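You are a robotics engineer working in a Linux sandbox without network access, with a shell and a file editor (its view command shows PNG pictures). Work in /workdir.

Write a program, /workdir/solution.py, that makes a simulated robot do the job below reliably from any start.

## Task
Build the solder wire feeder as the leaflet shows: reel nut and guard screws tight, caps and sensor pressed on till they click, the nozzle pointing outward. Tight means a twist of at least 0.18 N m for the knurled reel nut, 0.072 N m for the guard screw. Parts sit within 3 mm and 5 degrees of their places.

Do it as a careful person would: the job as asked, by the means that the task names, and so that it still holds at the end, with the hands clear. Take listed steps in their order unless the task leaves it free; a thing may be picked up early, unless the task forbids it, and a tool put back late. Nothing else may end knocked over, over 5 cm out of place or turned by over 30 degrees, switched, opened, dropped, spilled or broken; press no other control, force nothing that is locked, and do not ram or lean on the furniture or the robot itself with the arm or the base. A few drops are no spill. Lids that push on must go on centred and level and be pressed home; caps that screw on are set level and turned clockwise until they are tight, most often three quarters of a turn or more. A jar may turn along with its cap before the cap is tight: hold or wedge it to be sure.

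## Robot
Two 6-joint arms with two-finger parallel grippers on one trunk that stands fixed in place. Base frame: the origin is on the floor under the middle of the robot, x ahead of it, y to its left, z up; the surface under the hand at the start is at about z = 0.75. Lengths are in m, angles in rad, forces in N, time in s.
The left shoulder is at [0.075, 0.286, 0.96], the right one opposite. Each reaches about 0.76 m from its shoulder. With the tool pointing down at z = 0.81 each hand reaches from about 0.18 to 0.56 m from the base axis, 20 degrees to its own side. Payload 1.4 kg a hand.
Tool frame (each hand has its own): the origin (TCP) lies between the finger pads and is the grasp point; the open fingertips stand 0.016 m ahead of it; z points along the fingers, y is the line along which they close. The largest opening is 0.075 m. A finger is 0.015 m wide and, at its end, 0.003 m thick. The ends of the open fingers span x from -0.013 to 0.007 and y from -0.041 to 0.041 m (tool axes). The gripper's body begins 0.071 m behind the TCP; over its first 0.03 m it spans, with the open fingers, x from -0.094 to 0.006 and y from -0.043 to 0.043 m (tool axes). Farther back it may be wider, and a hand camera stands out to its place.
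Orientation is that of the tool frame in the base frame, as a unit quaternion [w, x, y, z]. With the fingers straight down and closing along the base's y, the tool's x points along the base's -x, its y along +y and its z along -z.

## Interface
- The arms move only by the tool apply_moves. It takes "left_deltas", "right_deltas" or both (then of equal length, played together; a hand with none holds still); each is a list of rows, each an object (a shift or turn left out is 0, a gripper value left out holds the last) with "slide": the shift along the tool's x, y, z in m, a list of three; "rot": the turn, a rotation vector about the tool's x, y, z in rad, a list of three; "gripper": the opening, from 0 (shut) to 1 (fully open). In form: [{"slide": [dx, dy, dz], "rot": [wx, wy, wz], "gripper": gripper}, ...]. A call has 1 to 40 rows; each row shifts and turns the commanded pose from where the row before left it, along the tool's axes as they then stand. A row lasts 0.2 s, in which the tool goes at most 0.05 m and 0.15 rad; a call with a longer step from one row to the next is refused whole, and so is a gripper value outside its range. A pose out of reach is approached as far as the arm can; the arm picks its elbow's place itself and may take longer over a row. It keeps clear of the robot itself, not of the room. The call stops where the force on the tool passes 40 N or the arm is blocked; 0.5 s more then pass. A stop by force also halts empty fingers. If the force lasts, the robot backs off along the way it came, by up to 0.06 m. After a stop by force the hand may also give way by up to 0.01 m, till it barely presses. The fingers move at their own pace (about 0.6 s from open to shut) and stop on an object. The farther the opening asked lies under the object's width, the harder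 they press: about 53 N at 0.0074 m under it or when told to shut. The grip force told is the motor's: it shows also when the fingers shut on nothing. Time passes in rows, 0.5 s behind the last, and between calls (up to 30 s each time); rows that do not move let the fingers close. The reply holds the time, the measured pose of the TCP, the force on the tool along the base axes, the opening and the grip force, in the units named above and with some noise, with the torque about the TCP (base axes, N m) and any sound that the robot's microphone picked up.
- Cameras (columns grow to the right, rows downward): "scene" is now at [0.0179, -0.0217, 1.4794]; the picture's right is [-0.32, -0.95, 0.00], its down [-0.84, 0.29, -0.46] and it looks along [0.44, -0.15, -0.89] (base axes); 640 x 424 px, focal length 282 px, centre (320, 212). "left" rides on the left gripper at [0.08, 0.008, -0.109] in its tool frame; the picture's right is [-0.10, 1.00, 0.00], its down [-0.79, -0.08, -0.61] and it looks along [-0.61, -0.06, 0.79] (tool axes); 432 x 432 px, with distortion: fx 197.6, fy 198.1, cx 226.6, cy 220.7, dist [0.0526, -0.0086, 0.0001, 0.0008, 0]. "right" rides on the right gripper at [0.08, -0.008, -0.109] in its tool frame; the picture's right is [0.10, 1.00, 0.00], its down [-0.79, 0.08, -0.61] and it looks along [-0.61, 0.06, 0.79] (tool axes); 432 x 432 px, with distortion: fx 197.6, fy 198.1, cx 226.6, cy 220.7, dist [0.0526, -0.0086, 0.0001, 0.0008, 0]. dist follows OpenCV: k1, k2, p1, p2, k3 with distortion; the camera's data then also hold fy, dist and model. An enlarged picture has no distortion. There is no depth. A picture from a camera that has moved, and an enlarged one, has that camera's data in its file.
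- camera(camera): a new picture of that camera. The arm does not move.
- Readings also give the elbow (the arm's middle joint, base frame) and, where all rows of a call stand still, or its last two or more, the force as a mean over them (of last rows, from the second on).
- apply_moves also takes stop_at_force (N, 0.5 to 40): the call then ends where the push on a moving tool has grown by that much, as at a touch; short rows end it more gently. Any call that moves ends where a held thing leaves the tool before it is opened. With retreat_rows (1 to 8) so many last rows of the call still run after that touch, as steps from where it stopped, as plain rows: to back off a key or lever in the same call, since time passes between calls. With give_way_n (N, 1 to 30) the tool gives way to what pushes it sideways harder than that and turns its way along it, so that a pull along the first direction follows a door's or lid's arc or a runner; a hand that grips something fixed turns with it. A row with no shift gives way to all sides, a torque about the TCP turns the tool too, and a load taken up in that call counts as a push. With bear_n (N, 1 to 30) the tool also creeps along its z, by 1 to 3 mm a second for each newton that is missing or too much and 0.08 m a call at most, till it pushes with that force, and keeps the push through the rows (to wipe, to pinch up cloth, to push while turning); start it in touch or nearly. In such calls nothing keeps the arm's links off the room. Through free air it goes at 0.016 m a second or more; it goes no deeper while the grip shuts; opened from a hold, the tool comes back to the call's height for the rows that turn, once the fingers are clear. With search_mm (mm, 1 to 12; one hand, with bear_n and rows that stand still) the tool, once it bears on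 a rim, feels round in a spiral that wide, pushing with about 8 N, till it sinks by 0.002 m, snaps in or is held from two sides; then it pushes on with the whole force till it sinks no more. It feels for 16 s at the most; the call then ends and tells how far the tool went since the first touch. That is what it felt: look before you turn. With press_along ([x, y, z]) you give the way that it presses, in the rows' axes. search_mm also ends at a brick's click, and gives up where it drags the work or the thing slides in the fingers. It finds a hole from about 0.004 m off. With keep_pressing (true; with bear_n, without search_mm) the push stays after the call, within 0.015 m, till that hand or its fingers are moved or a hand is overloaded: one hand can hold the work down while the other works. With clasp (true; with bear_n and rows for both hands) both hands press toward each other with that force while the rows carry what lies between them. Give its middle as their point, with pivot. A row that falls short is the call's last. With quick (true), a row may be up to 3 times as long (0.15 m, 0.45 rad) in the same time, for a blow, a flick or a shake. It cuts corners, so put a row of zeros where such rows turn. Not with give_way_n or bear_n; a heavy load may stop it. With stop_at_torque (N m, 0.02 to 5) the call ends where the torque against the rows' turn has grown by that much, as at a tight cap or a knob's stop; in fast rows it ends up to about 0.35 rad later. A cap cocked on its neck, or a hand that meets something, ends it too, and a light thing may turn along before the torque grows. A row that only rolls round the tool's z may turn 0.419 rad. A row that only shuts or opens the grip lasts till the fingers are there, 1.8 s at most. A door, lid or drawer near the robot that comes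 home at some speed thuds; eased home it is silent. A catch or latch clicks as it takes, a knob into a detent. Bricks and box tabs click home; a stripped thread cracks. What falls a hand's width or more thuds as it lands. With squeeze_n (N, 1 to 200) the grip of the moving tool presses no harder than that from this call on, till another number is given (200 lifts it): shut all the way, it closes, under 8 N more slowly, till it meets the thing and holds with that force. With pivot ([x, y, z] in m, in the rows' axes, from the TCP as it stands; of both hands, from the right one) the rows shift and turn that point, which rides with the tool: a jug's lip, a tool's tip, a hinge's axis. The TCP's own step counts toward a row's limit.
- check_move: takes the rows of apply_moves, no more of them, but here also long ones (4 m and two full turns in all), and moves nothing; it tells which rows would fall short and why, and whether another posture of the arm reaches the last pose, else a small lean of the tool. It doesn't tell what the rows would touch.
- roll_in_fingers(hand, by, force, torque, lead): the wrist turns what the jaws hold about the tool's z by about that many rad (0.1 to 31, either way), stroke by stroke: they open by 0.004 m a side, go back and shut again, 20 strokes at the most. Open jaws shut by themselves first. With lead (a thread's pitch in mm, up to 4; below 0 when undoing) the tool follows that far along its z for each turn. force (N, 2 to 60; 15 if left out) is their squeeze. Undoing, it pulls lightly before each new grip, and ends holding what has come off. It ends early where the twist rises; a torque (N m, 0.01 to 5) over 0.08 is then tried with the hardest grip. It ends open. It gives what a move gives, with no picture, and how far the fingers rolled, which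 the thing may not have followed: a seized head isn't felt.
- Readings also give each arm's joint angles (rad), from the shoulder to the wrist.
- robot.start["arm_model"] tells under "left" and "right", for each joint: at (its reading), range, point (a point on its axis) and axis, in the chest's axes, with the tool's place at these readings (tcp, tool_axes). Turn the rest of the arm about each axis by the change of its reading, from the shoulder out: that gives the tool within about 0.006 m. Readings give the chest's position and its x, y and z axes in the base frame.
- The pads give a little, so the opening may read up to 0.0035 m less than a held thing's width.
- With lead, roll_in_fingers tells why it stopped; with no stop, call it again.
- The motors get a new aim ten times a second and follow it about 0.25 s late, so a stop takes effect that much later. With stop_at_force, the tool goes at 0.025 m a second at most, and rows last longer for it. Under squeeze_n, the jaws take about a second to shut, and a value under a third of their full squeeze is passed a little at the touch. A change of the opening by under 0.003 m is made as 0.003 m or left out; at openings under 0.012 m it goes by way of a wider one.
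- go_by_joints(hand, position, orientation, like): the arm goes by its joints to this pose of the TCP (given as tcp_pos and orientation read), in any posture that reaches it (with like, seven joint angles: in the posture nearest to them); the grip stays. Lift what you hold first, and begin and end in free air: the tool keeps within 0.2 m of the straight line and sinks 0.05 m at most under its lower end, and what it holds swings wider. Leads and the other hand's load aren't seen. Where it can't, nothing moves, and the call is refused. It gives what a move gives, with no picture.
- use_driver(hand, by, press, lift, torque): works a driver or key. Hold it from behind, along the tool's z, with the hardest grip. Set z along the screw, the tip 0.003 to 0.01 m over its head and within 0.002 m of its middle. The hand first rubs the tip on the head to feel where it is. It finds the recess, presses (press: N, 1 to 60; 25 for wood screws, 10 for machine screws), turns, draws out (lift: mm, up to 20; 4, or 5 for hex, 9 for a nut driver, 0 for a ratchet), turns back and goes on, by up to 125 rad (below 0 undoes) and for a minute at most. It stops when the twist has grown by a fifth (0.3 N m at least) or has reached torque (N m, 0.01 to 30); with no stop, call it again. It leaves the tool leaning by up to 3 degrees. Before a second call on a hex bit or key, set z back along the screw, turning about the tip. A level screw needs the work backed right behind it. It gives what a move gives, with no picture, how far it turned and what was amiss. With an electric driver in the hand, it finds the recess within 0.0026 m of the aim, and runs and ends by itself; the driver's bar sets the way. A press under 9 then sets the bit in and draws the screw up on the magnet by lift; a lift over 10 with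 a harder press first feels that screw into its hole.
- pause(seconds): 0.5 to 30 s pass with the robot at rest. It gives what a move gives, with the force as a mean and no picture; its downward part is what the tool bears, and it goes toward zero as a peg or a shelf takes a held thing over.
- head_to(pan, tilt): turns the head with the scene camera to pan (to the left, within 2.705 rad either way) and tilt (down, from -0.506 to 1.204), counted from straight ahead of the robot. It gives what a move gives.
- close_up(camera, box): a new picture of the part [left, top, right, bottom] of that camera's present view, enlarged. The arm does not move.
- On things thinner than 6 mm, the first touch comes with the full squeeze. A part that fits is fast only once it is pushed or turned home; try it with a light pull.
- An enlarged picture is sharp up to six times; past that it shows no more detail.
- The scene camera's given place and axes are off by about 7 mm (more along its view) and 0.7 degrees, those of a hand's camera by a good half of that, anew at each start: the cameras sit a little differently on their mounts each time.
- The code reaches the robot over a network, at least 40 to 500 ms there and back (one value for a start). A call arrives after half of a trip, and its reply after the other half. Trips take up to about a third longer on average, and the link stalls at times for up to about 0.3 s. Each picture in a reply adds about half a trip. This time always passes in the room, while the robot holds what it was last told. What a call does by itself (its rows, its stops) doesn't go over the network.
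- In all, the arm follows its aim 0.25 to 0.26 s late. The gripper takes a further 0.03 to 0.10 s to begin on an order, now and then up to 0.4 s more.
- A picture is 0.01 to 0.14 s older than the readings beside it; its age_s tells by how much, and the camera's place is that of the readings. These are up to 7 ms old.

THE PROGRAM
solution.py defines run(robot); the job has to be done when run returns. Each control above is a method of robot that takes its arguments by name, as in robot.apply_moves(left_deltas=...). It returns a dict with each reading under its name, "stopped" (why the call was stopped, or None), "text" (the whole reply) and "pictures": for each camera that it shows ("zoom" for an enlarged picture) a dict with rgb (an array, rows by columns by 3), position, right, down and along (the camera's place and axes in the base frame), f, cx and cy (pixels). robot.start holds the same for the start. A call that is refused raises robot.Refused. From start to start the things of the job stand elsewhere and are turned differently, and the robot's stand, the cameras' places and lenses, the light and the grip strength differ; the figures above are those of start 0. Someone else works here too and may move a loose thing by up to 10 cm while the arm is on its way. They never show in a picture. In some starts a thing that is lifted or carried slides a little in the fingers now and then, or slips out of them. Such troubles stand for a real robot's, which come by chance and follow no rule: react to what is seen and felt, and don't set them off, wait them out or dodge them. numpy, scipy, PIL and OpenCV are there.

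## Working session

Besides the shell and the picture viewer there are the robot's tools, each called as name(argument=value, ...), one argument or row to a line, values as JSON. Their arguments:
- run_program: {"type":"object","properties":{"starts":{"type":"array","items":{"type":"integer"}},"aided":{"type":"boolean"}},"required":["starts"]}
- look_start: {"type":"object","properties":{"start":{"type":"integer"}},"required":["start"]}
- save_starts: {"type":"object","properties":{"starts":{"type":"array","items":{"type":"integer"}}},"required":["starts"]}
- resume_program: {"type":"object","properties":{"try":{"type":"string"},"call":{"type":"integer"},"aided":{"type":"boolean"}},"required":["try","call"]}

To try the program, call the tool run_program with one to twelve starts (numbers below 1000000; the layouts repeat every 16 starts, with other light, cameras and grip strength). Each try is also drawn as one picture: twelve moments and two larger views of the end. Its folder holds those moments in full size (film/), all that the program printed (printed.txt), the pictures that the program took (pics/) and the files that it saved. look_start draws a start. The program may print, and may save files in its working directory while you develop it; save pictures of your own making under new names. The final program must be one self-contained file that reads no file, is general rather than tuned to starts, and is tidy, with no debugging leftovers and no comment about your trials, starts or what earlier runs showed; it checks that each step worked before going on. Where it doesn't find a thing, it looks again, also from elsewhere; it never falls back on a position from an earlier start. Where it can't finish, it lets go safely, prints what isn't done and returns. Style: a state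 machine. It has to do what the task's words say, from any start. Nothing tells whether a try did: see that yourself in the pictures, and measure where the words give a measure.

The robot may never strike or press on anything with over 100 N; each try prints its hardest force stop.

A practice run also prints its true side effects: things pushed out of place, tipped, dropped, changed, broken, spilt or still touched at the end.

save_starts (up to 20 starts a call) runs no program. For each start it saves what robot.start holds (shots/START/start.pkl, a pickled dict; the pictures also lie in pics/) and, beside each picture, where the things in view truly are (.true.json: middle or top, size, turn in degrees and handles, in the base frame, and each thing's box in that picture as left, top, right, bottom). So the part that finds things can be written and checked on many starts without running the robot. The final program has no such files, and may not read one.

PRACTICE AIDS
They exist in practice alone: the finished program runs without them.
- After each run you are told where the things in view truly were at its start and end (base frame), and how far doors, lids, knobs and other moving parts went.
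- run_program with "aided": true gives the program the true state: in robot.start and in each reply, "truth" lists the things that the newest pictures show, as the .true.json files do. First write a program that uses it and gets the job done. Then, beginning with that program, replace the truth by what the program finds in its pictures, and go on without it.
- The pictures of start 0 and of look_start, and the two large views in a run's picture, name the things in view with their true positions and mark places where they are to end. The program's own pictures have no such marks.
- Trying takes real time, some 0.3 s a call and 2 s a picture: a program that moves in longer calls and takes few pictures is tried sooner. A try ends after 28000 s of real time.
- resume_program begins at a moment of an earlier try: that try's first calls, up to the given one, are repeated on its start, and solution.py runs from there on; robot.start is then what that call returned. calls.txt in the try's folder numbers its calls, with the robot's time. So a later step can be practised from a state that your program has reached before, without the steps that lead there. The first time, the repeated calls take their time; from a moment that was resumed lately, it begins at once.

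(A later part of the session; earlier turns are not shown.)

View /workdir/tmp/a.png

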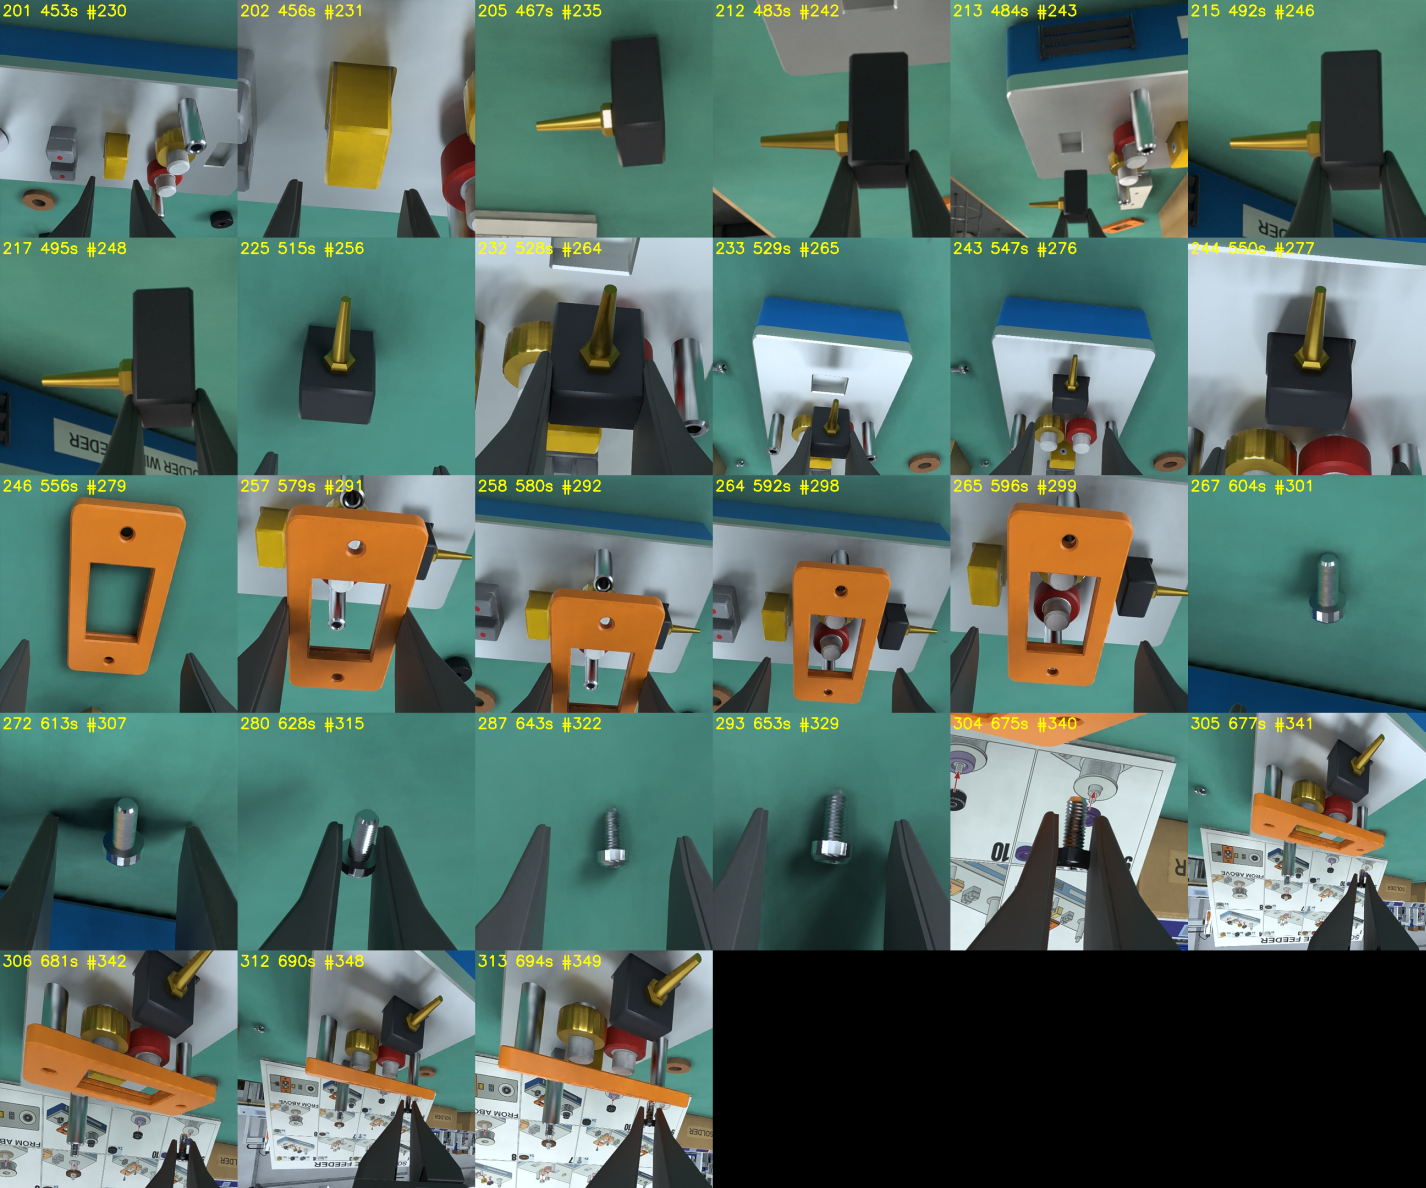

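View /workdir/tmp/b.png

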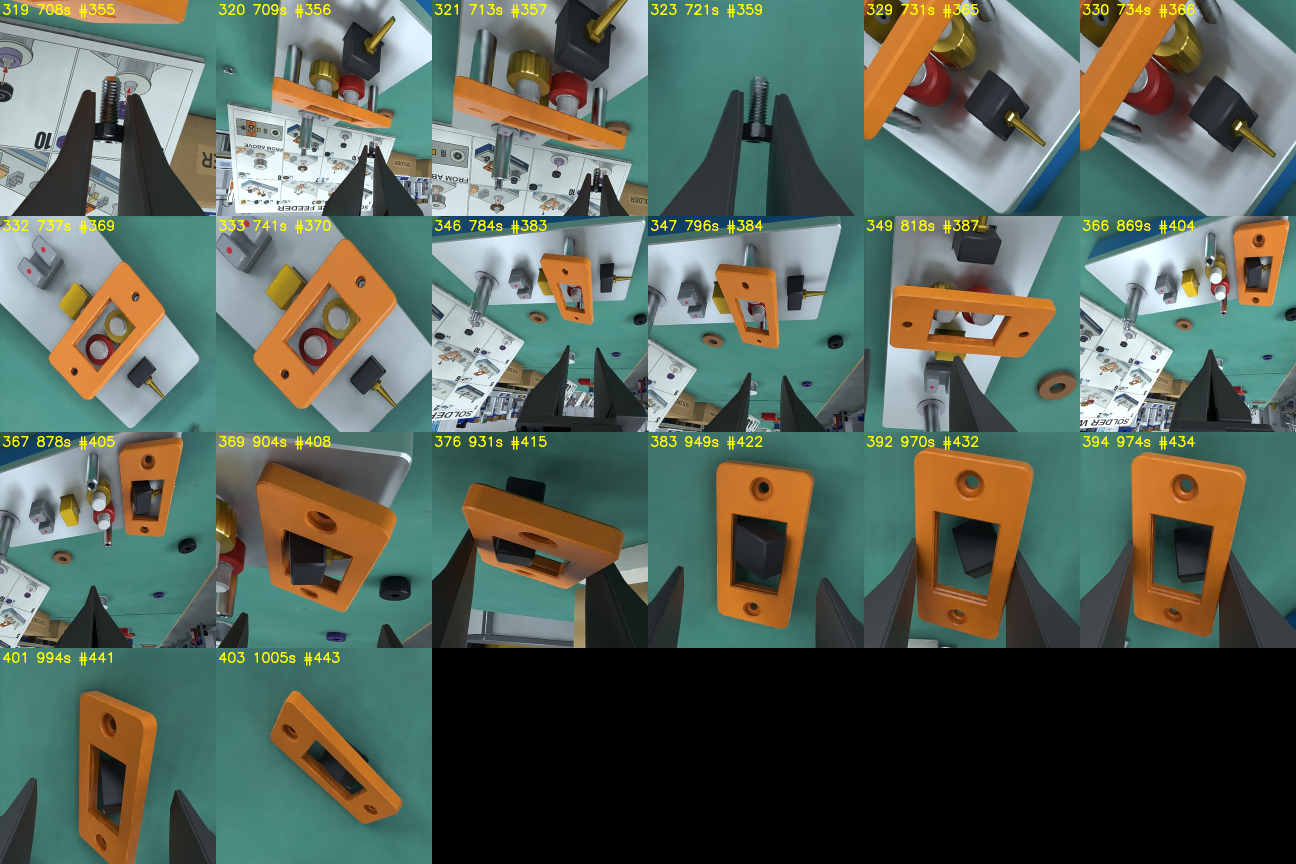

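```bash
cd /workdir && export OMP_NUM_THREADS=1 && ls -la --time-style=full-iso runs/045_start*/printed.txt runs/045_start*/pics/001_* | cut -c30-140; awk 'NR>=330 && NR<=380' runs/045_start126/calls.txt | tr '\n' ';'; echo; python - <<'E'
import cv2,glob,numpy as np
r='runs/045_start126/pics/'
ims=[cv2.resize(cv2.imread(glob.glob(r+'%03d_*.png'%k)[0]),(560,560)) for k in (342,349,357,370,384,387)]
cv2.imwrite('tmp/a.png',np.vstack([np.hstack(ims[:3]),np.hstack(ims[3:])]))
E
ls runs/045_start126/pics | sed -n '/^38[5-9]\|^39/p' | tr '\n' ' '
```

```text
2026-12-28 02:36:29.663396043 +0000 runs/045_start100/printed.txt
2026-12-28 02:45:25.738102978 +0000 runs/045_start126/printed.txt
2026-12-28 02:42:54.794989601 +0000 runs/045_start134/printed.txt
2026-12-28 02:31:11.664069803 +0000 runs/045_start98/printed.txt
330 734.5 s close_up;331 737.5 s apply_moves;332 737.8 s close_up;333 741.1 s close_up;334 747.8 s apply_moves;335 748.0 s camera;336 748.5 s close_up;337 749.0 s close_up;338 749.4 s close_up;339 749.8 s close_up;340 750.2 s close_up;341 750.6 s close_up;342 751.1 s close_up;343 751.5 s close_up;344 752.0 s close_up;345 784.3 s apply_moves;346 784.6 s close_up;347 796.3 s close_up;348 817.6 s apply_moves;349 818.0 s close_up;350 827.9 s apply_moves;351 829.5 s apply_moves;352 830.7 s apply_moves;353 832.2 s apply_moves;354 836.0 s apply_moves;355 836.2 s camera;356 836.6 s close_up;357 837.1 s close_up;358 837.6 s close_up;359 838.0 s close_up;360 838.4 s close_up;361 838.9 s close_up;362 839.4 s close_up;363 839.8 s close_up;364 840.2 s close_up;365 868.7 s apply_moves;366 869.0 s close_up;367 878.9 s close_up;368 904.3 s apply_moves;369 904.6 s close_up;370 916.2 s apply_moves;371 918.0 s apply_moves;372 919.6 s apply_moves;373 921.3 s apply_moves;374 923.1 s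 apply_moves;375 931.1 s apply_moves;376 931.4 s close_up;377 933.6 s apply_moves;378 936.0 s apply_moves;379 937.5 s apply_moves;380 938.7 s apply_moves;
387_zoom.json 387_zoom.png 393_scene.json 393_scene.png 394_zoom.json 394_zoom.png 395_zoom.json 395_zoom.png 396_zoom.json 396_zoom.png 397_zoom.json 397_zoom.png 398_zoom.json 398_zoom.png 399_zoom.json 399_zoom.png ls: cannot access 'runs/045_start*/pics/001_*': No such file or directory
```

View /workdir/tmp/a.png

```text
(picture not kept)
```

```bash
cd /workdir && cat src/i_cell.py
```

```text
# ---------------------------------------------------------------- the bench

HEAD = {"pan": -0.2, "tilt": 0.95}
AREA = (0.12, -0.72), (0.92, 0.58)


class Part:
    """A loose part, on the bench or perched on the chassis.

    eye is where it was last seen from, inspector the arm that went out of its way to see it."""

    def __init__(self, kind, frame, perched=False):
        self.kind, self.pose, self.perched = kind, frame, perched
        self.eye = self.inspector = None

    @property
    def middle(self):
        return apply(self.pose, self.kind.shape.middle)

    def lying(self, level):
        """Its pose, with the bench at that level."""
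        return self.pose if self.perched else grounded(self.kind.shape, self.pose, level)


class Cell:
    """The robot and what is known of the bench, with the ways to look and to move about."""

    def __init__(self, robot):
        self.link, self.calibration = Link(robot), Calibration()
        self.arms = [Arm(self.link, name, self.calibration) for name in SIDES]
        self.scene_fix, self.stand, self.bench = np.eye(4), None, None
        self.loose, self.fitted, self.clutter = [], {}, []
        self.random = np.random.default_rng(0)

    @property
    def level(self):
        return self.calibration.level

    @property
    def chassis(self):
        return self.calibration.chassis()

    def assembly(self, but=None):
        """The chassis with the parts on it, but for threaded ones, whose heights change."""
        return CHASSIS.carrying([(step.kind.shape, place) for step, place in self.fitted.items()
                                 if step is not but and not step.pitch])

    def threaded(self, but=None):
        return [(step.kind.shape, self.chassis @ place, MM) for step, place in self.fitted.items()
                if step is not but and step.pitch]

    def on_bench(self, but=None):
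        stand = [] if self.stand is None else [(TOOL_STAND, self.stand, MM)]
        return stand + [(part.kind.shape, part.pose, MM) for part in self.loose if part is not but]

    def things(self, but=None):
        return [(self.assembly(but), self.chassis, MM)] + self.threaded(but) + self.on_bench(but)

    def relief(self, but=None):
        return Relief(self.level, slabs_of(self.things(but) + [(TRUNK, TRUNK_POSE)]) + self.clutter)

    def scene_picture(self):
        """The scene camera's picture, four times enlarged, its middle put together from close-ups."""
        whole = self.link("camera", camera="scene")["pictures"]["scene"]
        rgb = np.float32(cv2.resize(whole["rgb"], None, fx=4, fy=4, interpolation=cv2.INTER_CUBIC))
        for top, left in product((70, 176, 282), (80, 240, 400)):
            tile = self.link("close_up", camera="scene", box=[left, top, left + 160, top + 106])["pictures"]["zoom"]
            patch = rgb[4 * top:4 * top + 424, 4 * left:4 * left + 640]
            dim = (patch.max(2) < 190) & (tile["rgb"].max(2) < 190)
            patch[:] = tile["rgb"] * ((patch[dim].sum() + 1) / (tile["rgb"][dim].sum() + 1))
        return dict(whole, rgb=rgb, f=4 * whole["f"], cx=4 * whole["cx"], cy=4 * whole["cy"])

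    def from_above(self, picture):
        view = View(picture, self.scene_fix @ camera_pose(picture))
        return [view.from_above(*AREA, self.level, step) for step in (3 * MM, 0.8 * MM)]

    def hiding_places(self, view, left):
        """Points on the bench, each with the odds that a part there is missed in this view."""
        x, y = np.meshgrid(*(np.arange(low + 0.01, high - 0.01, 0.01) for low, high in zip(*AREA)))
        points = np.array(list(filter(within_reach, np.c_[x.ravel(), y.ravel(), 0 * x.ravel() + self.level])))
        small = np.zeros(left.shape, np.uint8)
        cv2.fillPoly(small, [patch for patch in blobs(left, 6) if np.ptp(patch, axis=0).max() < 130], 1)
        column, row = np.int32(view.pixel(points)).T
        odds = np.select([mask[row, column] for mask in (
            ~view.cover([self.bench]), grown(small, 8), view.mask(self.things(), 8))], [0, 4, 1], 0.05)
        odds *= np.exp(-(norm(points - self.chassis[:3, 3], axis=1) / 0.3) ** 2)
        odds *= Relief(self.level, slabs_of(self.things())).height(points, 1) < self.level + MM
        points[:, 2] = self.relief().height(points, 1) + 2 * MM
        keep = (odds > 0) & (points[:, 2] < self.level + 0.03)
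        return points[keep], odds[keep]

    def park(self, arm):
        if abs(arm.joints - PARKED).max() > 0.1:
            arm.travel(self.relief().route(arm, PARKED, arm.width))

    def go(self, arm, goal, opening=None):
        """Bring a hand to a pose round what is in the way, the other being parked; true if it got there."""
        for other in self.arms:
            if other is not arm:
                self.park(other)
        legs = self.relief().route(arm, arm.nearest(goal), max(arm.width, opening or 0))
        if not arm.travel(legs, opening, 0.8 if arm.holding else 1.0):
            return False
        return gap(arm.tool, goal)[0] < 0.006 or arm.settle(goal, 0.005, 0.005)

    def vantage(self, arm, points, earlier=()):
        """A pose from which a hand's camera sees most of these points, unlike the earlier ones, and which it sees."""
        count, relief = 4000, self.relief()
        tools = pointing(self.random.uniform(-pi, pi, count), self.random.uniform(-0.3, 0.7, count))
        tools[:, :2, 3] = points[:, :2].mean(0) + self.random.normal(0, 0.11, (count, 2))
        tools[:, 2, 3] = points[:, 2].mean() + self.random.uniform(0.09, 0.18, count)
        cost = strain(arm, tools)
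        tools, cost = tools[cost < 1.2], cost[cost < 1.2]
        hand = apply(tools, np.vstack([BODY, fingers(FULLY_OPEN)[::3]]))
        clear = ~relief.hit(hand, 24) & ~relief.hit(limb_points(arm, arm.solve(tools)), 24)
        tools, cost = tools[clear], cost[clear]
        if not len(tools):
            return None, np.zeros(len(points), bool)
        cameras = tools @ arm.mount
        seen = apply(inv(cameras), points)
        flat, distance = seen[..., :2] / seen[..., 2:].clip(1e-3), norm(seen, axis=-1)
        shown = (abs(flat[..., 0]) < 0.85) & (flat[..., 1] > -0.9) & (flat[..., 1] < 0.1)
        rays = unit(cameras[:, None, :3, 3] - points)
        shown &= ~relief.hit(points[:, None] + rays[:, :, None] * np.geomspace(0.006, 0.14, 14)[:, None], 1)
        worth = 4 * (shown / (1 + (distance / 0.3) ** 2)).mean(1) - 0.5 * cost
        if len(earlier):
            worth += 0.6 * norm(arm.solve(tools)[:, None] - earlier, axis=-1).min(1).clip(0, 2) * shown.mean(1)
        return tools[worth.argmax()], shown[worth.argmax()]

    def sight_chassis(self, arm, around, span, proof, but=None):
        """Look at the chassis round these points and learn from it; its pose as seen from here, or None.

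        The fit needs a quality of proof; but is a step whose part may not sit where it should."""
        view, expected, shape = arm.look(around), self.chassis, self.assembly(but)
        others = arm.in_hand() + self.threaded() + self.on_bench()
        if but in self.fitted:
            others.append((but.kind.shape, expected @ self.fitted[but], 2 * MM))
        fit = fit_chassis(view, shape, expected, span, others)
        if fit.quality < proof or fit.length < 250:
            return None
        seen = inv(arm.tool) @ fit.pose
        self.calibration.learn(arm, fit)
        return arm.tool @ seen

    def sight_place(self, arm, step):
        """The chassis as seen round the place of a step, or None."""
        around = apply(step.place(self.chassis, max(step.entry / 2, 0.01)), circle(150, 0, sides=8) * MM)
        sighted = self.sight_chassis(arm, around, 0.008, 0.5, step)
        return self.sight_chassis(arm, apply(self.chassis, CHASSIS.cloud), 0.03, 0.6, step) if sighted is None else sighted

    def sight_part(self, arm, part, span, level, doubt, proof=0.4):
        """Look at a loose part, in whatever rest it lies on about that level; true if that showed it.

        A view that goes against what is known needs a likeness of proof; against an inspection it isn't believed."""
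        kind, frame, others = part.kind, part.lying(level), [arm.jaws()] + self.things(part)
        view = arm.look(apply(frame, kind.shape.cloud), span + 2 * MM)
        if part.perched:
            shaken = self.random.normal(0, (0.004,) * 3 + (0.12,) * 3, (60 * (kind is GUARD), 6))
            guesses = [frame @ small_pose(one) for one in shaken] + kind.lying_at((*part.middle[:2], level + DECK * MM))
            score, seen = fit_perched(view, kind, guesses, span, others)
        else:
            score, seen = fit_resting(view, kind, frame, span, others)
            seen = tempered(view.eye, kind.shape, seen, standing(view.eye, kind.shape, seen, level), doubt)
        seen = kind.nearest_turn(seen, frame)
        agrees = np.less(gap(seen, frame), (0.005, 0.3)).all()
        if score < (0.4 if agrees else np.inf if part.inspector is arm else proof):
            return False
        part.pose, part.eye = seen, view.eye
        return True

    def sight_perch(self, arm, kind, spot):
        """Look for a part of a kind round a spot on the deck; the guard may lean on what stands there."""
        guesses = kind.lying_at(spot)
        if kind is GUARD:
            draws = self.random.uniform((0, -0.3, -0.6, 0.015), (pi, 0.3, 0.6, 0.036), (400, 4))
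            guesses += [shift(*spot + height * UP) @ rz(yaw) @ rx(pitch) @ ry(rock) for yaw, pitch, rock, height in draws]
        view = arm.look(circle(2 * kind.shape.radius + 0.08, spot[2] + 0.02, spot, 12))
        view.overlook(arm.in_hand() + self.things())
        score, seen = fit_perched(view, kind, guesses, 0.045, arm.in_hand() + self.things())
        if score > 0.6:
            self.loose.append(Part(kind, seen, perched=True))

    def sight_held(self, arm):
        """Look how the held part sits in the fingers; only a first look tells anything of its distance."""
        shape, expected = arm.holding.shape, arm.tool @ arm.held
        view = arm.look(apply(expected, shape.cloud), 0.011)
        fit = fit_held(view, arm.holding, expected, arm.tool, [arm.jaws()])
        if fit.quality > 0.45:
            arm.held = inv(arm.tool) @ tempered(view.eye, shape, fit.pose, expected, arm.doubt)
            arm.doubt = 0.0

    def sight_profile(self, arm):
        """Show a held screw to the head from the side, against the bare bench; true if that told how it sits."""
        picture, relief = self.link("camera", camera="scene")["pictures"]["scene"], self.relief()
        whole, tools = View(picture, self.scene_fix @ camera_pose(picture)), []
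        places = product(np.arange(0.24, 0.34, 0.03), np.arange(-0.25, 0.26, 0.03), (1.05, 1.1, 1.15))
        for place, swing in product(places, (-0.5, 0, 0.5)):
            across = arm.side * unit(whole.eye - place)
            sideways = unit(np.cross(across, (0, arm.side, 0)))
            tools.append(pose(np.c_[sideways, across, np.cross(sideways, across)], place) @ ry(swing))
        tools = np.array(tools)
        pixels = whole.pixel(apply(tools, (0, 0, 0.015)))
        behind = np.stack([whole.on_level(pixels, self.level + height) for height in (0.006, 0.04, 0.08, 0.12)], 1)
        cost = relief.cost(arm, tools, arm.width, 0) + 3 * norm(tools[:, :3, 3] - whole.eye, axis=1)
        cost += 0.1 * norm(arm.solve(tools) - PARKED, axis=1) + np.where(whole.holds(pixels, 55), 0, np.inf)
        cost += sum(relief.hit(behind, margin) for margin in (6, 12, 24))
        cost += [2 * (cv2.pointPolygonTest(np.float32(self.bench[:, :2]), spot[:2], True) < 0.04) for spot in behind[:, 0]]
        for _ in range(3):
            goal = tools[cost.argmin()]
            cost += 3 * (norm(tools[:, :3, 3] - goal[:3, 3], axis=1) < 0.06)
            if not self.go(arm, goal):
                return False
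            u, v = np.int32(whole.pixel(arm.tool[:3, 3])).clip(53, whole.size - 53).tolist()
            picture = self.link("close_up", camera="scene", box=[u - 53, v - 35, u + 53, v + 35])["pictures"]["zoom"]
            seen = fit_profile(View(picture, whole.camera), arm.tool @ arm.held, *arm.jaws()[:2])
            if seen is not None:
                held = inv(arm.tool) @ seen
                arm.held = shift(y=(arm.held - held)[1, 3]) @ held
                return True
        return False

    def sight_fitted(self, arm, step):
        """The chassis as seen from here, and the pose on it of a step's part, or None if that isn't seen in its place."""
        chassis, shape = self.sight_place(arm, step), step.kind.shape
        if chassis is None:
            return None, None
        place = chassis @ self.fitted[step]
        view = arm.look(apply(place, shape.cloud), 0.012)
        fit = fit_in_place(view, step, place, arm.in_hand() + self.things(step))
        print("   seated %.2f" % fit.quality, delta(fit.pose, place, np.zeros(3), place[:3, :3]))  # DEV
        keep_view("check", view, pose=fit.pose, q=fit.quality, **fit.args)  # DEV
        return chassis, inv(chassis) @ fit.pose if fit.quality > 0.45 else None

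    def sight_guard(self, arm, step):
        """The chassis as seen from here, and how far the guard's hole for a screw is off its post: not at all
        if the guard sits true, None if it isn't seen."""
        chassis, guard = self.sight_fitted(arm, GUARD_PLATE)
        if guard is None:
            return chassis, None
        moved, mouth = guard @ inv(self.fitted[GUARD_PLATE]), step.place(np.eye(4), step.entry)[:3, 3]
        off = chassis[:3, :3] @ (apply(moved, mouth) - mouth) * (1, 1, 0)
        print("   mouth", off * 1000)  # DEV
        return chassis, off * (norm(off) > 1.7 * MM or norm(rotvec(moved)[:2]) > 0.07)

    def reach_round(self, arm, part, grip):
        """Lower the open fingers round a part; true if they got there.

        Beside a low part they feel for the bench first, whose level tells how far off in the view the part lies."""
        cloud, opening = apply(part.pose, part.kind.shape.cloud)[:, 2], arm.width
        tips = apply(part.pose @ grip, fingers(opening, FINGERTIP))[:, 2].min()
        if not arm.settle(shift(z=min(cloud.max() + 4 * MM - tips, PICK_RISE)) @ part.pose @ grip, 1.5 * MM, 3 * MM):
            return False
        if tips - cloud.min() < 4.5 * MM and not part.perched:
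            arm.glide(shift(z=6 * MM) @ part.pose @ grip)
            level = arm.touch_down()
            print("touch", level - self.level, level - cloud.min(), arm.reading("ft_force"))  # DEV
            if level - cloud.min() > 0.007:
                return False
            part.pose = standing(part.eye, part.kind.shape, part.pose, level)
            arm.glide(shift(z=2.5 * MM) @ arm.tool)
            if part.kind is SCREW:
                before = part.pose
                self.sight_part(arm, part, 0.006, level, 0.5 * MM, proof=0.58)
                return gap(before, part.pose)[1] < 0.4 and arm.settle(part.pose @ grip, 0.6 * MM, MM, 4)
        return arm.settle(part.pose @ grip, 1.3 * MM, MM)
```

```bash
cd /workdir && grep -n "GUARD" src/d_models.py && sed -n '/^class Kind/,/^[A-Z]* = Kind/p' src/d_models.py && cat src/h_plan.py
```

```text
162:GUARD = Kind("guard", Shape([block(46, 92, 0, 8, bevel=0.3, corner=4.7)],
197:GUARD_PLATE = Step(GUARD, (46, 0), 32.5, 30, 1.0)
204:         Step(NOZZLE, NOZZLE_POCKET, 0, -8), GUARD_PLATE, *SCREWS, *SCREWS,
class Kind:
    """A kind of part, upright on its origin.

    colour: typical log ratios of green to red, green to blue and brightness, against the bench's.
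    folds: in how many turned places it looks and works the same.
    holds: the line along which the fingers close (None for any diameter), the width there and the place that
    comes 5 mm behind the fingertips; the best first.
    rests: which of its axes may point up when it lies about, the usual one first.
    tilt_cost: how much it matters that the hand is upright when it is fitted.
    makeshifts: holds that only serve to get it out of an awkward place."""

    def __init__(self, name, shape, colour, folds, holds, rests=(UP, X), tilt_cost=2.0, makeshifts=()):
        self.name, self.shape, self.colour, self.folds = name, shape, np.array(colour), folds
        self.holds, self.makeshifts = ([(axis, width * MM, np.array(place) * MM) for axis, width, place in some]
                                       for some in (holds, makeshifts))
        self.ups, self.tilt_cost = [unit(np.array(up, float)) for up in rests], tilt_cost
        self.rests = [self.resting(up) for up in self.ups]

    def yaws(self, frame):
        """The turns to try when looking for it in that rest."""
        return radians(np.arange(0, 360 / self.folds - 4 if upright(frame) else 360, 6 if self.shape.radius > 0.05 else 12))

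    def mismatch(self, colour):
        """How far a colour is from this kind's; about 1 is usual."""
        spread = (0.09, 0.09, 0.3) + 0.2 * abs(self.colour - (-0.47, -0.11, 0)) * (1, 1, 0)
        return norm((colour - self.colour) / spread)

    def resting(self, up):
        """Its pose when it lies over the origin with that axis up."""
        frame = pose(turn_onto(up, UP)) @ shift(*-self.shape.middle)
        return shift(0, 0, -apply(frame, self.shape.cloud)[:, 2].min()) @ frame

    def lying_at(self, spot):
        """The poses to try when looking for it on a level spot."""
        return [shift(*spot) @ rz(yaw) @ rest for rest in self.rests for yaw in self.yaws(rest)]

    def nearest_turn(self, frame, other):
        """Of the poses that look the same as this one, that nearest to the other."""
        turn = frame[:3, :3].T @ other[:3, :3]
        spin = np.arctan2(turn[1, 0] - turn[0, 1], turn[0, 0] + turn[1, 1]) * (abs(frame[2, 2]) > 0.9)
        return frame @ rz(spin if self.folds == ROUND else spin - wrap(spin, 2 * pi / self.folds))

    def closings(self, up, holds):
        """Those of the holds, with their ranks, whose fingers close level when it lies in that rest."""
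        diameters = apply(rz(radians(np.arange(0, 180, 15))), X) if abs(up[2]) > 0.9 else [unit(np.cross(up, UP))]
        return [(rank, line, width, place) for rank, (axis, width, place) in enumerate(holds)
                for line in (diameters if axis is None else [axis]) if abs(line @ up) < 0.25]

    def steadiness(self, up, axis):
        """How far it can lean about a level axis in that rest and still fall back."""
        rest = self.resting(up)
        cloud = apply(rest, self.shape.cloud)
        foot = cloud[cloud[:, 2] < 0.3 * MM] @ np.cross(axis, UP)
        return np.arctan2(np.ptp(foot) / 2, apply(rest, self.shape.middle)[2])

    def rests_from(self, up):
        """The known rest nearest to that one, and those that it may be turned into on the way to upright."""
        now = max(self.ups, key=lambda other: other @ up)
        return [now] + [other for other in self.ups if other[2] > now[2] + 0.1]


def ring(name, shape, colour, depth, folds=ROUND, **more):
    diameter = (shape.high - shape.low)[0] / MM
    return Kind(name, shape, colour, folds, [(None, diameter, (0, 0, depth))], **more)


DISC = ring("brake disc", ring_shape(40.2, 8, 0.4, 18), (-0.83, 0.21, -0.13), 6.8)
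COLLAR = ring("collar", ring_shape(32.2, 10, 0.6, 18), (-0.78, -0.78, 0), 7.2)
NUT = ring("reel nut", Shape([cylinder(27.6, 2, 15, bevel=0.5), cylinder(22, 0, 2)],
                             [circle(10.3, 15), circle(26.9, 15), circle(10.3, 0)[::-1]]), (-0.48, -0.15, -0.85), 9)
PINCH_ROLLER = ring("pinch roller", ring_shape(24, 12, 0.8, 9, 14.7), (-1.2, -0.05, -0.24), 7.5)
DRIVE_ROLLER = ring("drive roller", Shape([cylinder(23.7, 0, 12, bevel=0.3)], [
    circle(11.8, 12, sides=6), circle(23.05, 12), circle(11.8, 0, sides=6)[::-1]]), (-0.63, 0.75, 0), 7.5, 6)
REEL = ring("reel", Shape([cylinder(56, 34, 36, bevel=0.3), cylinder(56, 0, 2, bevel=0.3), cylinder(47.5, 2, 34)],
                          [circle(18.2, 36), circle(18.2, 0)[::-1]]), (-0.48, -0.09, 0.7), 33)
CAP = ring("roller cap", Shape([np.vstack([circle(12.6, 0), circle(13.2, 0.3), circle(13.2, 8.9), circle(10.8, 10.1)])],
                               [circle(10.8, 10.1), circle(8.5, 0)[::-1]], spacing=0.7),
           (-0.47, -0.11, 0.58), 7.5, rests=(UP, X, -UP))
INLET = Kind("inlet guide", Shape([block(14, 22, 0, 28, bevel=1, corner=1)],
# ---------------------------------------------------------------- planning the moves of a part

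TILTS = radians([-30, -20, -10, 0, 10, 20, 28, 35, 40, 44])
FINGER_GAP = 4.5 * MM
PICK_RISE = 0.035
STAGING_COST = 2.5


def pinch(centre, azimuth, tilt, tips, lean=0.0, opening=0.0):
    """Tool poses that have the ends of the pads about a point and the lowest fingertip at that height."""
    tool = rz(azimuth) @ rx(lean) @ pointing(0, tilt)
    across = np.clip(1.5 + 6.5 * np.asarray(tilt), -3, 6.3)[..., None] * MM
    tool[..., :3, 3] = centre - across * tool[..., :3, 0] - 15 * MM * tool[..., :3, 2]
    tool[..., 2, 3] += tips - apply(tool, fingers(opening, FINGERTIP))[..., 2].min(-1)
    return tool


class Grips:
    """The ways to hold a kind of part in one rest: tool poses in the part's frame, the widths held and their costs."""

    def __init__(self, kind, up):
        self.kind, self.up, self.rest = kind, up, kind.resting(up)
        tools, widths, tolls = [], [], []
        for rank, line, width, place in kind.closings(up, kind.holds):
            centre = apply(self.rest, place)
            tips = max(centre[2] - 5 * MM, 0.8 * MM)
            for side, tilt in product((pi / 2, -pi / 2), TILTS):
                tool = inv(self.rest) @ pinch(centre, heading(self.rest[:3, :3] @ line) + side, tilt, tips)
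                if not kind.shape.juts_into(apply(tool, fingers(width + 2 * MM))):
                    tools.append(tool)
                    widths.append(width)
                    tolls.append((0, 0.2, 1)[min(rank, 2)] + 4 * (kind is SCREW) * max(tilt - 0.35, 0))
        self.poses, self.widths, self.tolls = np.array(tools).reshape(-1, 4, 4), np.array(widths), np.array(tolls)

    def set_down(self, up):
        """Which grips can stand the part in that rest, and the part's poses as they let go, leaning if need be."""
        rest, chosen, leaning = self.kind.resting(up), [], []
        for index, tool in enumerate(rest @ self.poses):
            tilt = np.arctan2(-tool[2, 0], -tool[2, 2])
            lean = tilt - np.clip(tilt, TILTS[0], max(TILTS[-1], 0.7 + tool[2, 3] / 0.15))
            frame = pose(rot(lean * tool[:3, 1])) @ rest
            if abs(tool[2, 1]) < 0.05 and abs(lean) < 0.6 * self.kind.steadiness(up, tool[:3, 1]) + 1e-3:
                chosen.append(index)
                leaning.append(grounded(self.kind.shape, frame, 0.0))
        return np.array(chosen, int), np.array(leaning).reshape(-1, 4, 4)


class Move:
    """One carry: the arm, its grip, and where the part goes; rest is how it will lie if that is on the bench.

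    askew is a pose from which the fingers take the part at a slant, so that it shifts as they close."""

    def __init__(self, cost, arm=None, grip=None, width=0.0, goal=None, rest=None, askew=None):
        self.cost, self.arm, self.grip, self.width = cost, arm, grip, width
        self.goal, self.rest, self.askew = goal, rest, askew

    @property
    def opening(self):
        return self.width + 2 * FINGER_GAP

    @property
    def approach(self):
        return self.grip if self.askew is None else self.askew


class Planner:
    """Finds the next carry that brings a part to one of its goals, by way of spots on the bench where needed.

    barred lists the poses, as (arm, tool pose), at which something has gone wrong."""

    def __init__(self, arms, relief, kind, goals, rise, spots, barred=()):
        self.arms, self.relief, self.kind, self.goals, self.rise = arms, relief, kind, goals, rise
        self.spots, self.barred = spots, barred

    def bar(self, arm, tools):
        """What each pose costs for being like one that has gone wrong."""
        return sum(1.5 * (norm(tools[..., :3, 3] - tool[:3, 3], axis=-1) < 0.02) * (norm(tools - tool, axis=(-2, -1)) < 0.5)
                   for other, tool in self.barred if other is arm)

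    def cost(self, arm, tools, opening, rise):
        return self.relief.cost(arm, tools, opening, rise) + self.bar(arm, tools)

    def costs(self, arm, frames, grips, rise, chosen=slice(None)):
        """Per frame of the part and per grip."""
        tools, widths = frames @ grips.poses[chosen], grips.widths[chosen]
        cost = np.full(tools.shape[:2], np.inf)
        for width in np.unique(widths):
            same = widths == width
            cost[:, same] = self.cost(arm, tools[:, same], width + 2 * FINGER_GAP, rise)
        return cost + grips.tolls[chosen] / 2 + 0.25 * np.arccos(-tools[..., 2, 2].clip(-1, 1))

    def mounting(self, arm, grips):
        """Per grip, the best move that ends at a goal."""
        if not len(self.goals):
            return [Move(np.inf)] * len(grips.poses)
        cost = self.costs(arm, self.goals[:, None], grips, self.rise)
        tilts = np.arccos(-(self.goals[0] @ grips.poses)[:, 2, 2].clip(-1, 1))
        cost += self.kind.tilt_cost * tilts ** 2 + self.want_of_turn(cost)
        return [Move(column.min(), arm, grip, width, self.goals[column.argmin()])
                for column, grip, width in zip(cost.T, grips.poses, grips.widths)]

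    def want_of_turn(self, cost):
        """What it costs at each goal that the hand can't turn on clockwise from there, as the nut needs."""
        return (self.kind is NUT) * np.mean([np.roll(cost, k, axis=0) > 3 for k in range(1, 10)], axis=0) * 3

    def places(self, up):
        same_all_round = self.kind.folds == ROUND and abs(up[2]) > 0.9
        yaws = rz(radians(np.arange(0, 1 if same_all_round else 60 if self.kind.folds == 6 else 360, 20)))
        return np.array([shift(*spot) @ yaw for spot in self.spots for yaw in yaws])

    def plan(self, frame):
        """The first move of the cheapest way from that pose."""
        ups = self.kind.rests_from(frame[2, :3])
        grips = [Grips(self.kind, up) for up in ups]
        onward = {(arm, 0): self.mounting(arm, grips[0]) for arm in self.arms}
        here = {arm: self.costs(arm, frame[None, None], grips[0], PICK_RISE)[0] for arm in self.arms}

        def best():
            cost, move = min(((cost + move.cost, move) for arm in self.arms
                              for cost, move in zip(here[arm], onward[arm, 0])),
                             key=lambda one: one[0], default=(np.inf, Move(np.inf)))
            return Move(cost, move.arm, move.grip, move.width, move.goal, move.rest)

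        if best().cost > STAGING_COST + 1 and len(self.spots):
            onward.update({(arm, k): self.mounting(arm, grips[k]) for arm in self.arms for k in range(1, len(ups))})
            self.add_staging(grips, onward)
        return best()

    def add_staging(self, grips, onward):
        """Improve the moves onward from each grip by those that set the part down and take it anew."""
        places = [self.places(one.up) for one in grips]
        take = {(arm, k): self.costs(arm, (places[k] @ one.rest)[:, None], one, PICK_RISE)
                for arm in self.arms for k, one in enumerate(grips)}
        puts = []
        for (k, one), (j, other) in product(enumerate(grips), repeat=2):
            chosen, leaning = one.set_down(other.up)
            if len(chosen) and (j == k or other.up[2] > one.up[2] + 0.1):
                lean = np.arccos((leaning[:, 2, :3] @ other.up).clip(-1, 1))
                for arm in self.arms:
                    cost = take[arm, k] if j == k else self.costs(arm, places[j][:, None] @ leaning, one, PICK_RISE, chosen)
                    puts.append((arm, k, j, chosen, leaning, cost + STAGING_COST + 2 * lean))
        for _ in range(3):
            worth = [np.min([(take[arm, k] + [move.cost for move in onward[arm, k]]).min(1, initial=np.inf)
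                             for arm in self.arms], axis=0) for k in range(len(grips))]
            for arm, k, j, chosen, leaning, cost in puts:
                for index, frame, column in zip(chosen, leaning, cost.T + worth[j]):
                    if column.min() < onward[arm, k][index].cost:
                        place = places[j][column.argmin()]
                        onward[arm, k][index] = Move(column.min(), arm, grips[k].poses[index], grips[k].widths[index],
                                                     place @ frame, place @ grips[j].rest)

    def snatch(self, frame, whole):
        """The best grip that merely gets the part out of an awkward place: askew, leaning, or so far to one side
        that a finger sweeps the part in.

        whole is the relief with the part itself in it."""
        random, moves = np.random.default_rng(len(self.barred)), [Move(np.inf)]
        closings = self.kind.closings(self.kind.rests_from(frame[2, :3])[0], self.kind.makeshifts + self.kind.holds)
        heights = apply(frame, self.kind.shape.cloud)[:, 2]
        level, height, count = heights.min(), np.ptp(heights), 100000 // len(closings)
        for (rank, line, width, place), spare in product(closings, np.array([-3, 2, 9, 22, 40]) * MM):
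            centre, opening = apply(frame, place), min(width + spare + 2 * FINGER_GAP, FULLY_OPEN)
            azimuth = heading(frame[:3, :3] @ line) + random.choice((pi / 2, -pi / 2), count)
            yaw, lean = random.normal(0, (0.4, 0.2), (count, 2)).T
            tilt = random.uniform(TILTS[0] - 0.1, TILTS[-1] + 0.1, count).clip(TILTS[0], TILTS[-1])
            tips = level + 0.8 * MM + 0.6 * height * random.random(count) ** 2
            aside = random.uniform(-1, 1, count) * max((opening - width) / 2 - FINGER_GAP, 0)
            tools = pinch(centre + aside[:, None] * apply(rz(azimuth + yaw), Y), azimuth + yaw, tilt, tips, lean, opening)
            upper = (tips - level + ((opening + width) / 2 + abs(aside)) * sin(abs(lean))) / height
            toll = 2 * abs(yaw) + 3 * abs(lean) + 6 * upper ** 2 + 40 * abs(aside)
            sound = (upper < 0.62) & (abs(yaw) < 0.8)
            for closing in np.arange(width, opening, 5 * MM):
                sound[sound] = ~self.relief.hit(apply(tools[sound], fingers(closing, FINGERTIP)), 1)
            for arm in self.arms:
                cost = toll + np.where(sound, self.bar(arm, tools), np.inf)
                cost[sound] += whole.cost(arm, tools[sound], opening, PICK_RISE)
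                k = cost.argmin()
                grip = inv(frame) @ pinch(centre, azimuth[k], tilt[k], tips[k])
                total = cost[k] + 2 * STAGING_COST + 0.3 * rank + (12 * spare if spare > 0 else 0.5)
                moves.append(Move(total, arm, grip, width + spare, askew=inv(frame) @ tools[k]))
        return min(moves, key=lambda move: move.cost)

    def mount_as_held(self, move):
        """The best move to a goal with the part as it now sits in the fingers."""
        arm, grip = move.arm, inv(move.arm.held)
        tools = self.goals @ grip
        cost = self.cost(arm, shift(z=2 * MM) @ tools, move.opening, self.rise)
        cost += self.want_of_turn(cost) + [gap(tool, move.goal @ move.grip)[1] for tool in tools]
        return Move(cost.min(), arm, grip, move.width, self.goals[cost.argmin()])

    def put_down(self, move, up):
        """The best move that sets the part on the bench as it now sits in the fingers; it lay with that axis up."""
        arm, shape, moves = move.arm, self.kind.shape, [Move(np.inf)]
        places = np.array([shift(*spot) @ yaw for spot in self.spots for yaw in rz(radians(np.arange(0, 360, 20)))])
        for tilt, rest in product(TILTS, self.kind.rests_from(up)) if len(places) else ():
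            tool = pointing(0, tilt)
            cloud, middle = apply(tool @ arm.held, shape.cloud), apply(tool @ arm.held, shape.middle)
            low = min(cloud[:, 2].min(), apply(tool, FINGER)[:, 2].min() - MM)
            tools = places @ shift(-middle[0], -middle[1], -low) @ tool
            cost = self.cost(arm, tools, move.opening, PICK_RISE) + 4 * norm(tools[:, :3, 3] - arm.tool[:3, 3], axis=1)
            goal = tools[cost.argmin()] @ arm.held
            lying = turned(goal, pose(turn_onto(goal[:3, :3] @ rest, UP)), apply(goal, shape.middle))
            lying = grounded(shape, lying, self.relief.level)
            moves.append(Move(cost.min() + 8 * gap(goal, lying)[1], arm, inv(arm.held), move.width, goal, lying))
        return min(moves, key=lambda one: one.cost)


class Turning:
    """The longest clockwise stroke that an arm can make, at one tilt, about the vertical through a point."""

    def __init__(self, arm, relief, point, width, tilt):
        self.arm, self.point, self.width, self.tool = arm, point, width, pinch(2 * MM * UP, 0, tilt, 0)
        self.opening, self.snug = width + 2 * FINGER_GAP, False
        self.done = 0.0  # DEV
        step = radians(5)
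        azimuths = -step * np.arange(72)
        free = relief.cost(arm, shift(*point + 4.5 * MM * UP) @ rz(azimuths) @ self.tool, self.opening, 0.025) < 2.5
        runs = [np.argmin(np.r_[np.roll(free, -k), False]) for k in range(72)]
        reach = step * (max(runs) - 1)
        self.span = min(reach - 2 * step, radians(200))
        self.first = azimuths[np.argmax(runs)] - (reach - self.span) / 2
        self.worth = self.span - abs(tilt) if self.span > 0.3 else -np.inf

    def at(self, angle, rise=0.0):
        return shift(*self.point + rise * UP) @ rz(self.first - angle) @ self.tool

    def angle(self):
        """How far into the stroke the hand stands."""
        return wrap(self.first - heading((self.arm.tool @ inv(self.tool))[:, 0]) - self.span / 2) + self.span / 2

    def arc(self, angles, rises):
        places = zip(np.linspace(*angles, 24), np.linspace(*rises, 24))
        return self.arm.nearest(np.array([self.at(*place) for place in places]))


def free_spots(relief, bench, radius, count=12):
    """Places on the bench with room for a part, spread over where the hands work best."""
    x, y = np.meshgrid(np.arange(0.22, 0.53, 0.01), np.arange(-0.56, 0.5, 0.01))
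    spots = np.c_[x.ravel(), y.ravel(), 0 * x.ravel() + relief.level]
    taken = relief.layers[6] > relief.level + MM
    room = cv2.distanceTransform(np.uint8(~taken), cv2.DIST_L2, 5) * relief.CELLS[6]
    room = room[tuple(np.int32((spots[:, :2] - relief.CORNER) / relief.CELLS[6]).T)] - radius
    inland = np.array([cv2.pointPolygonTest(np.float32(bench[:, :2]), spot[:2], True) for spot in spots]) - radius
    worth = room.clip(None, 0.05) + inland.clip(None, 0.06) / 2 - norm((spots[:, :2] - (0.3, 0)) * (0.3, 0.1), axis=1)
    worth[(room < 0.008) | (inland < 0.02)] = -np.inf
    chosen = []
    while len(chosen) < count and worth.max() > -np.inf:
        chosen.append(spots[worth.argmax()])
        worth[norm(spots - chosen[-1], axis=1) < 0.07] = -np.inf
    return chosen
```

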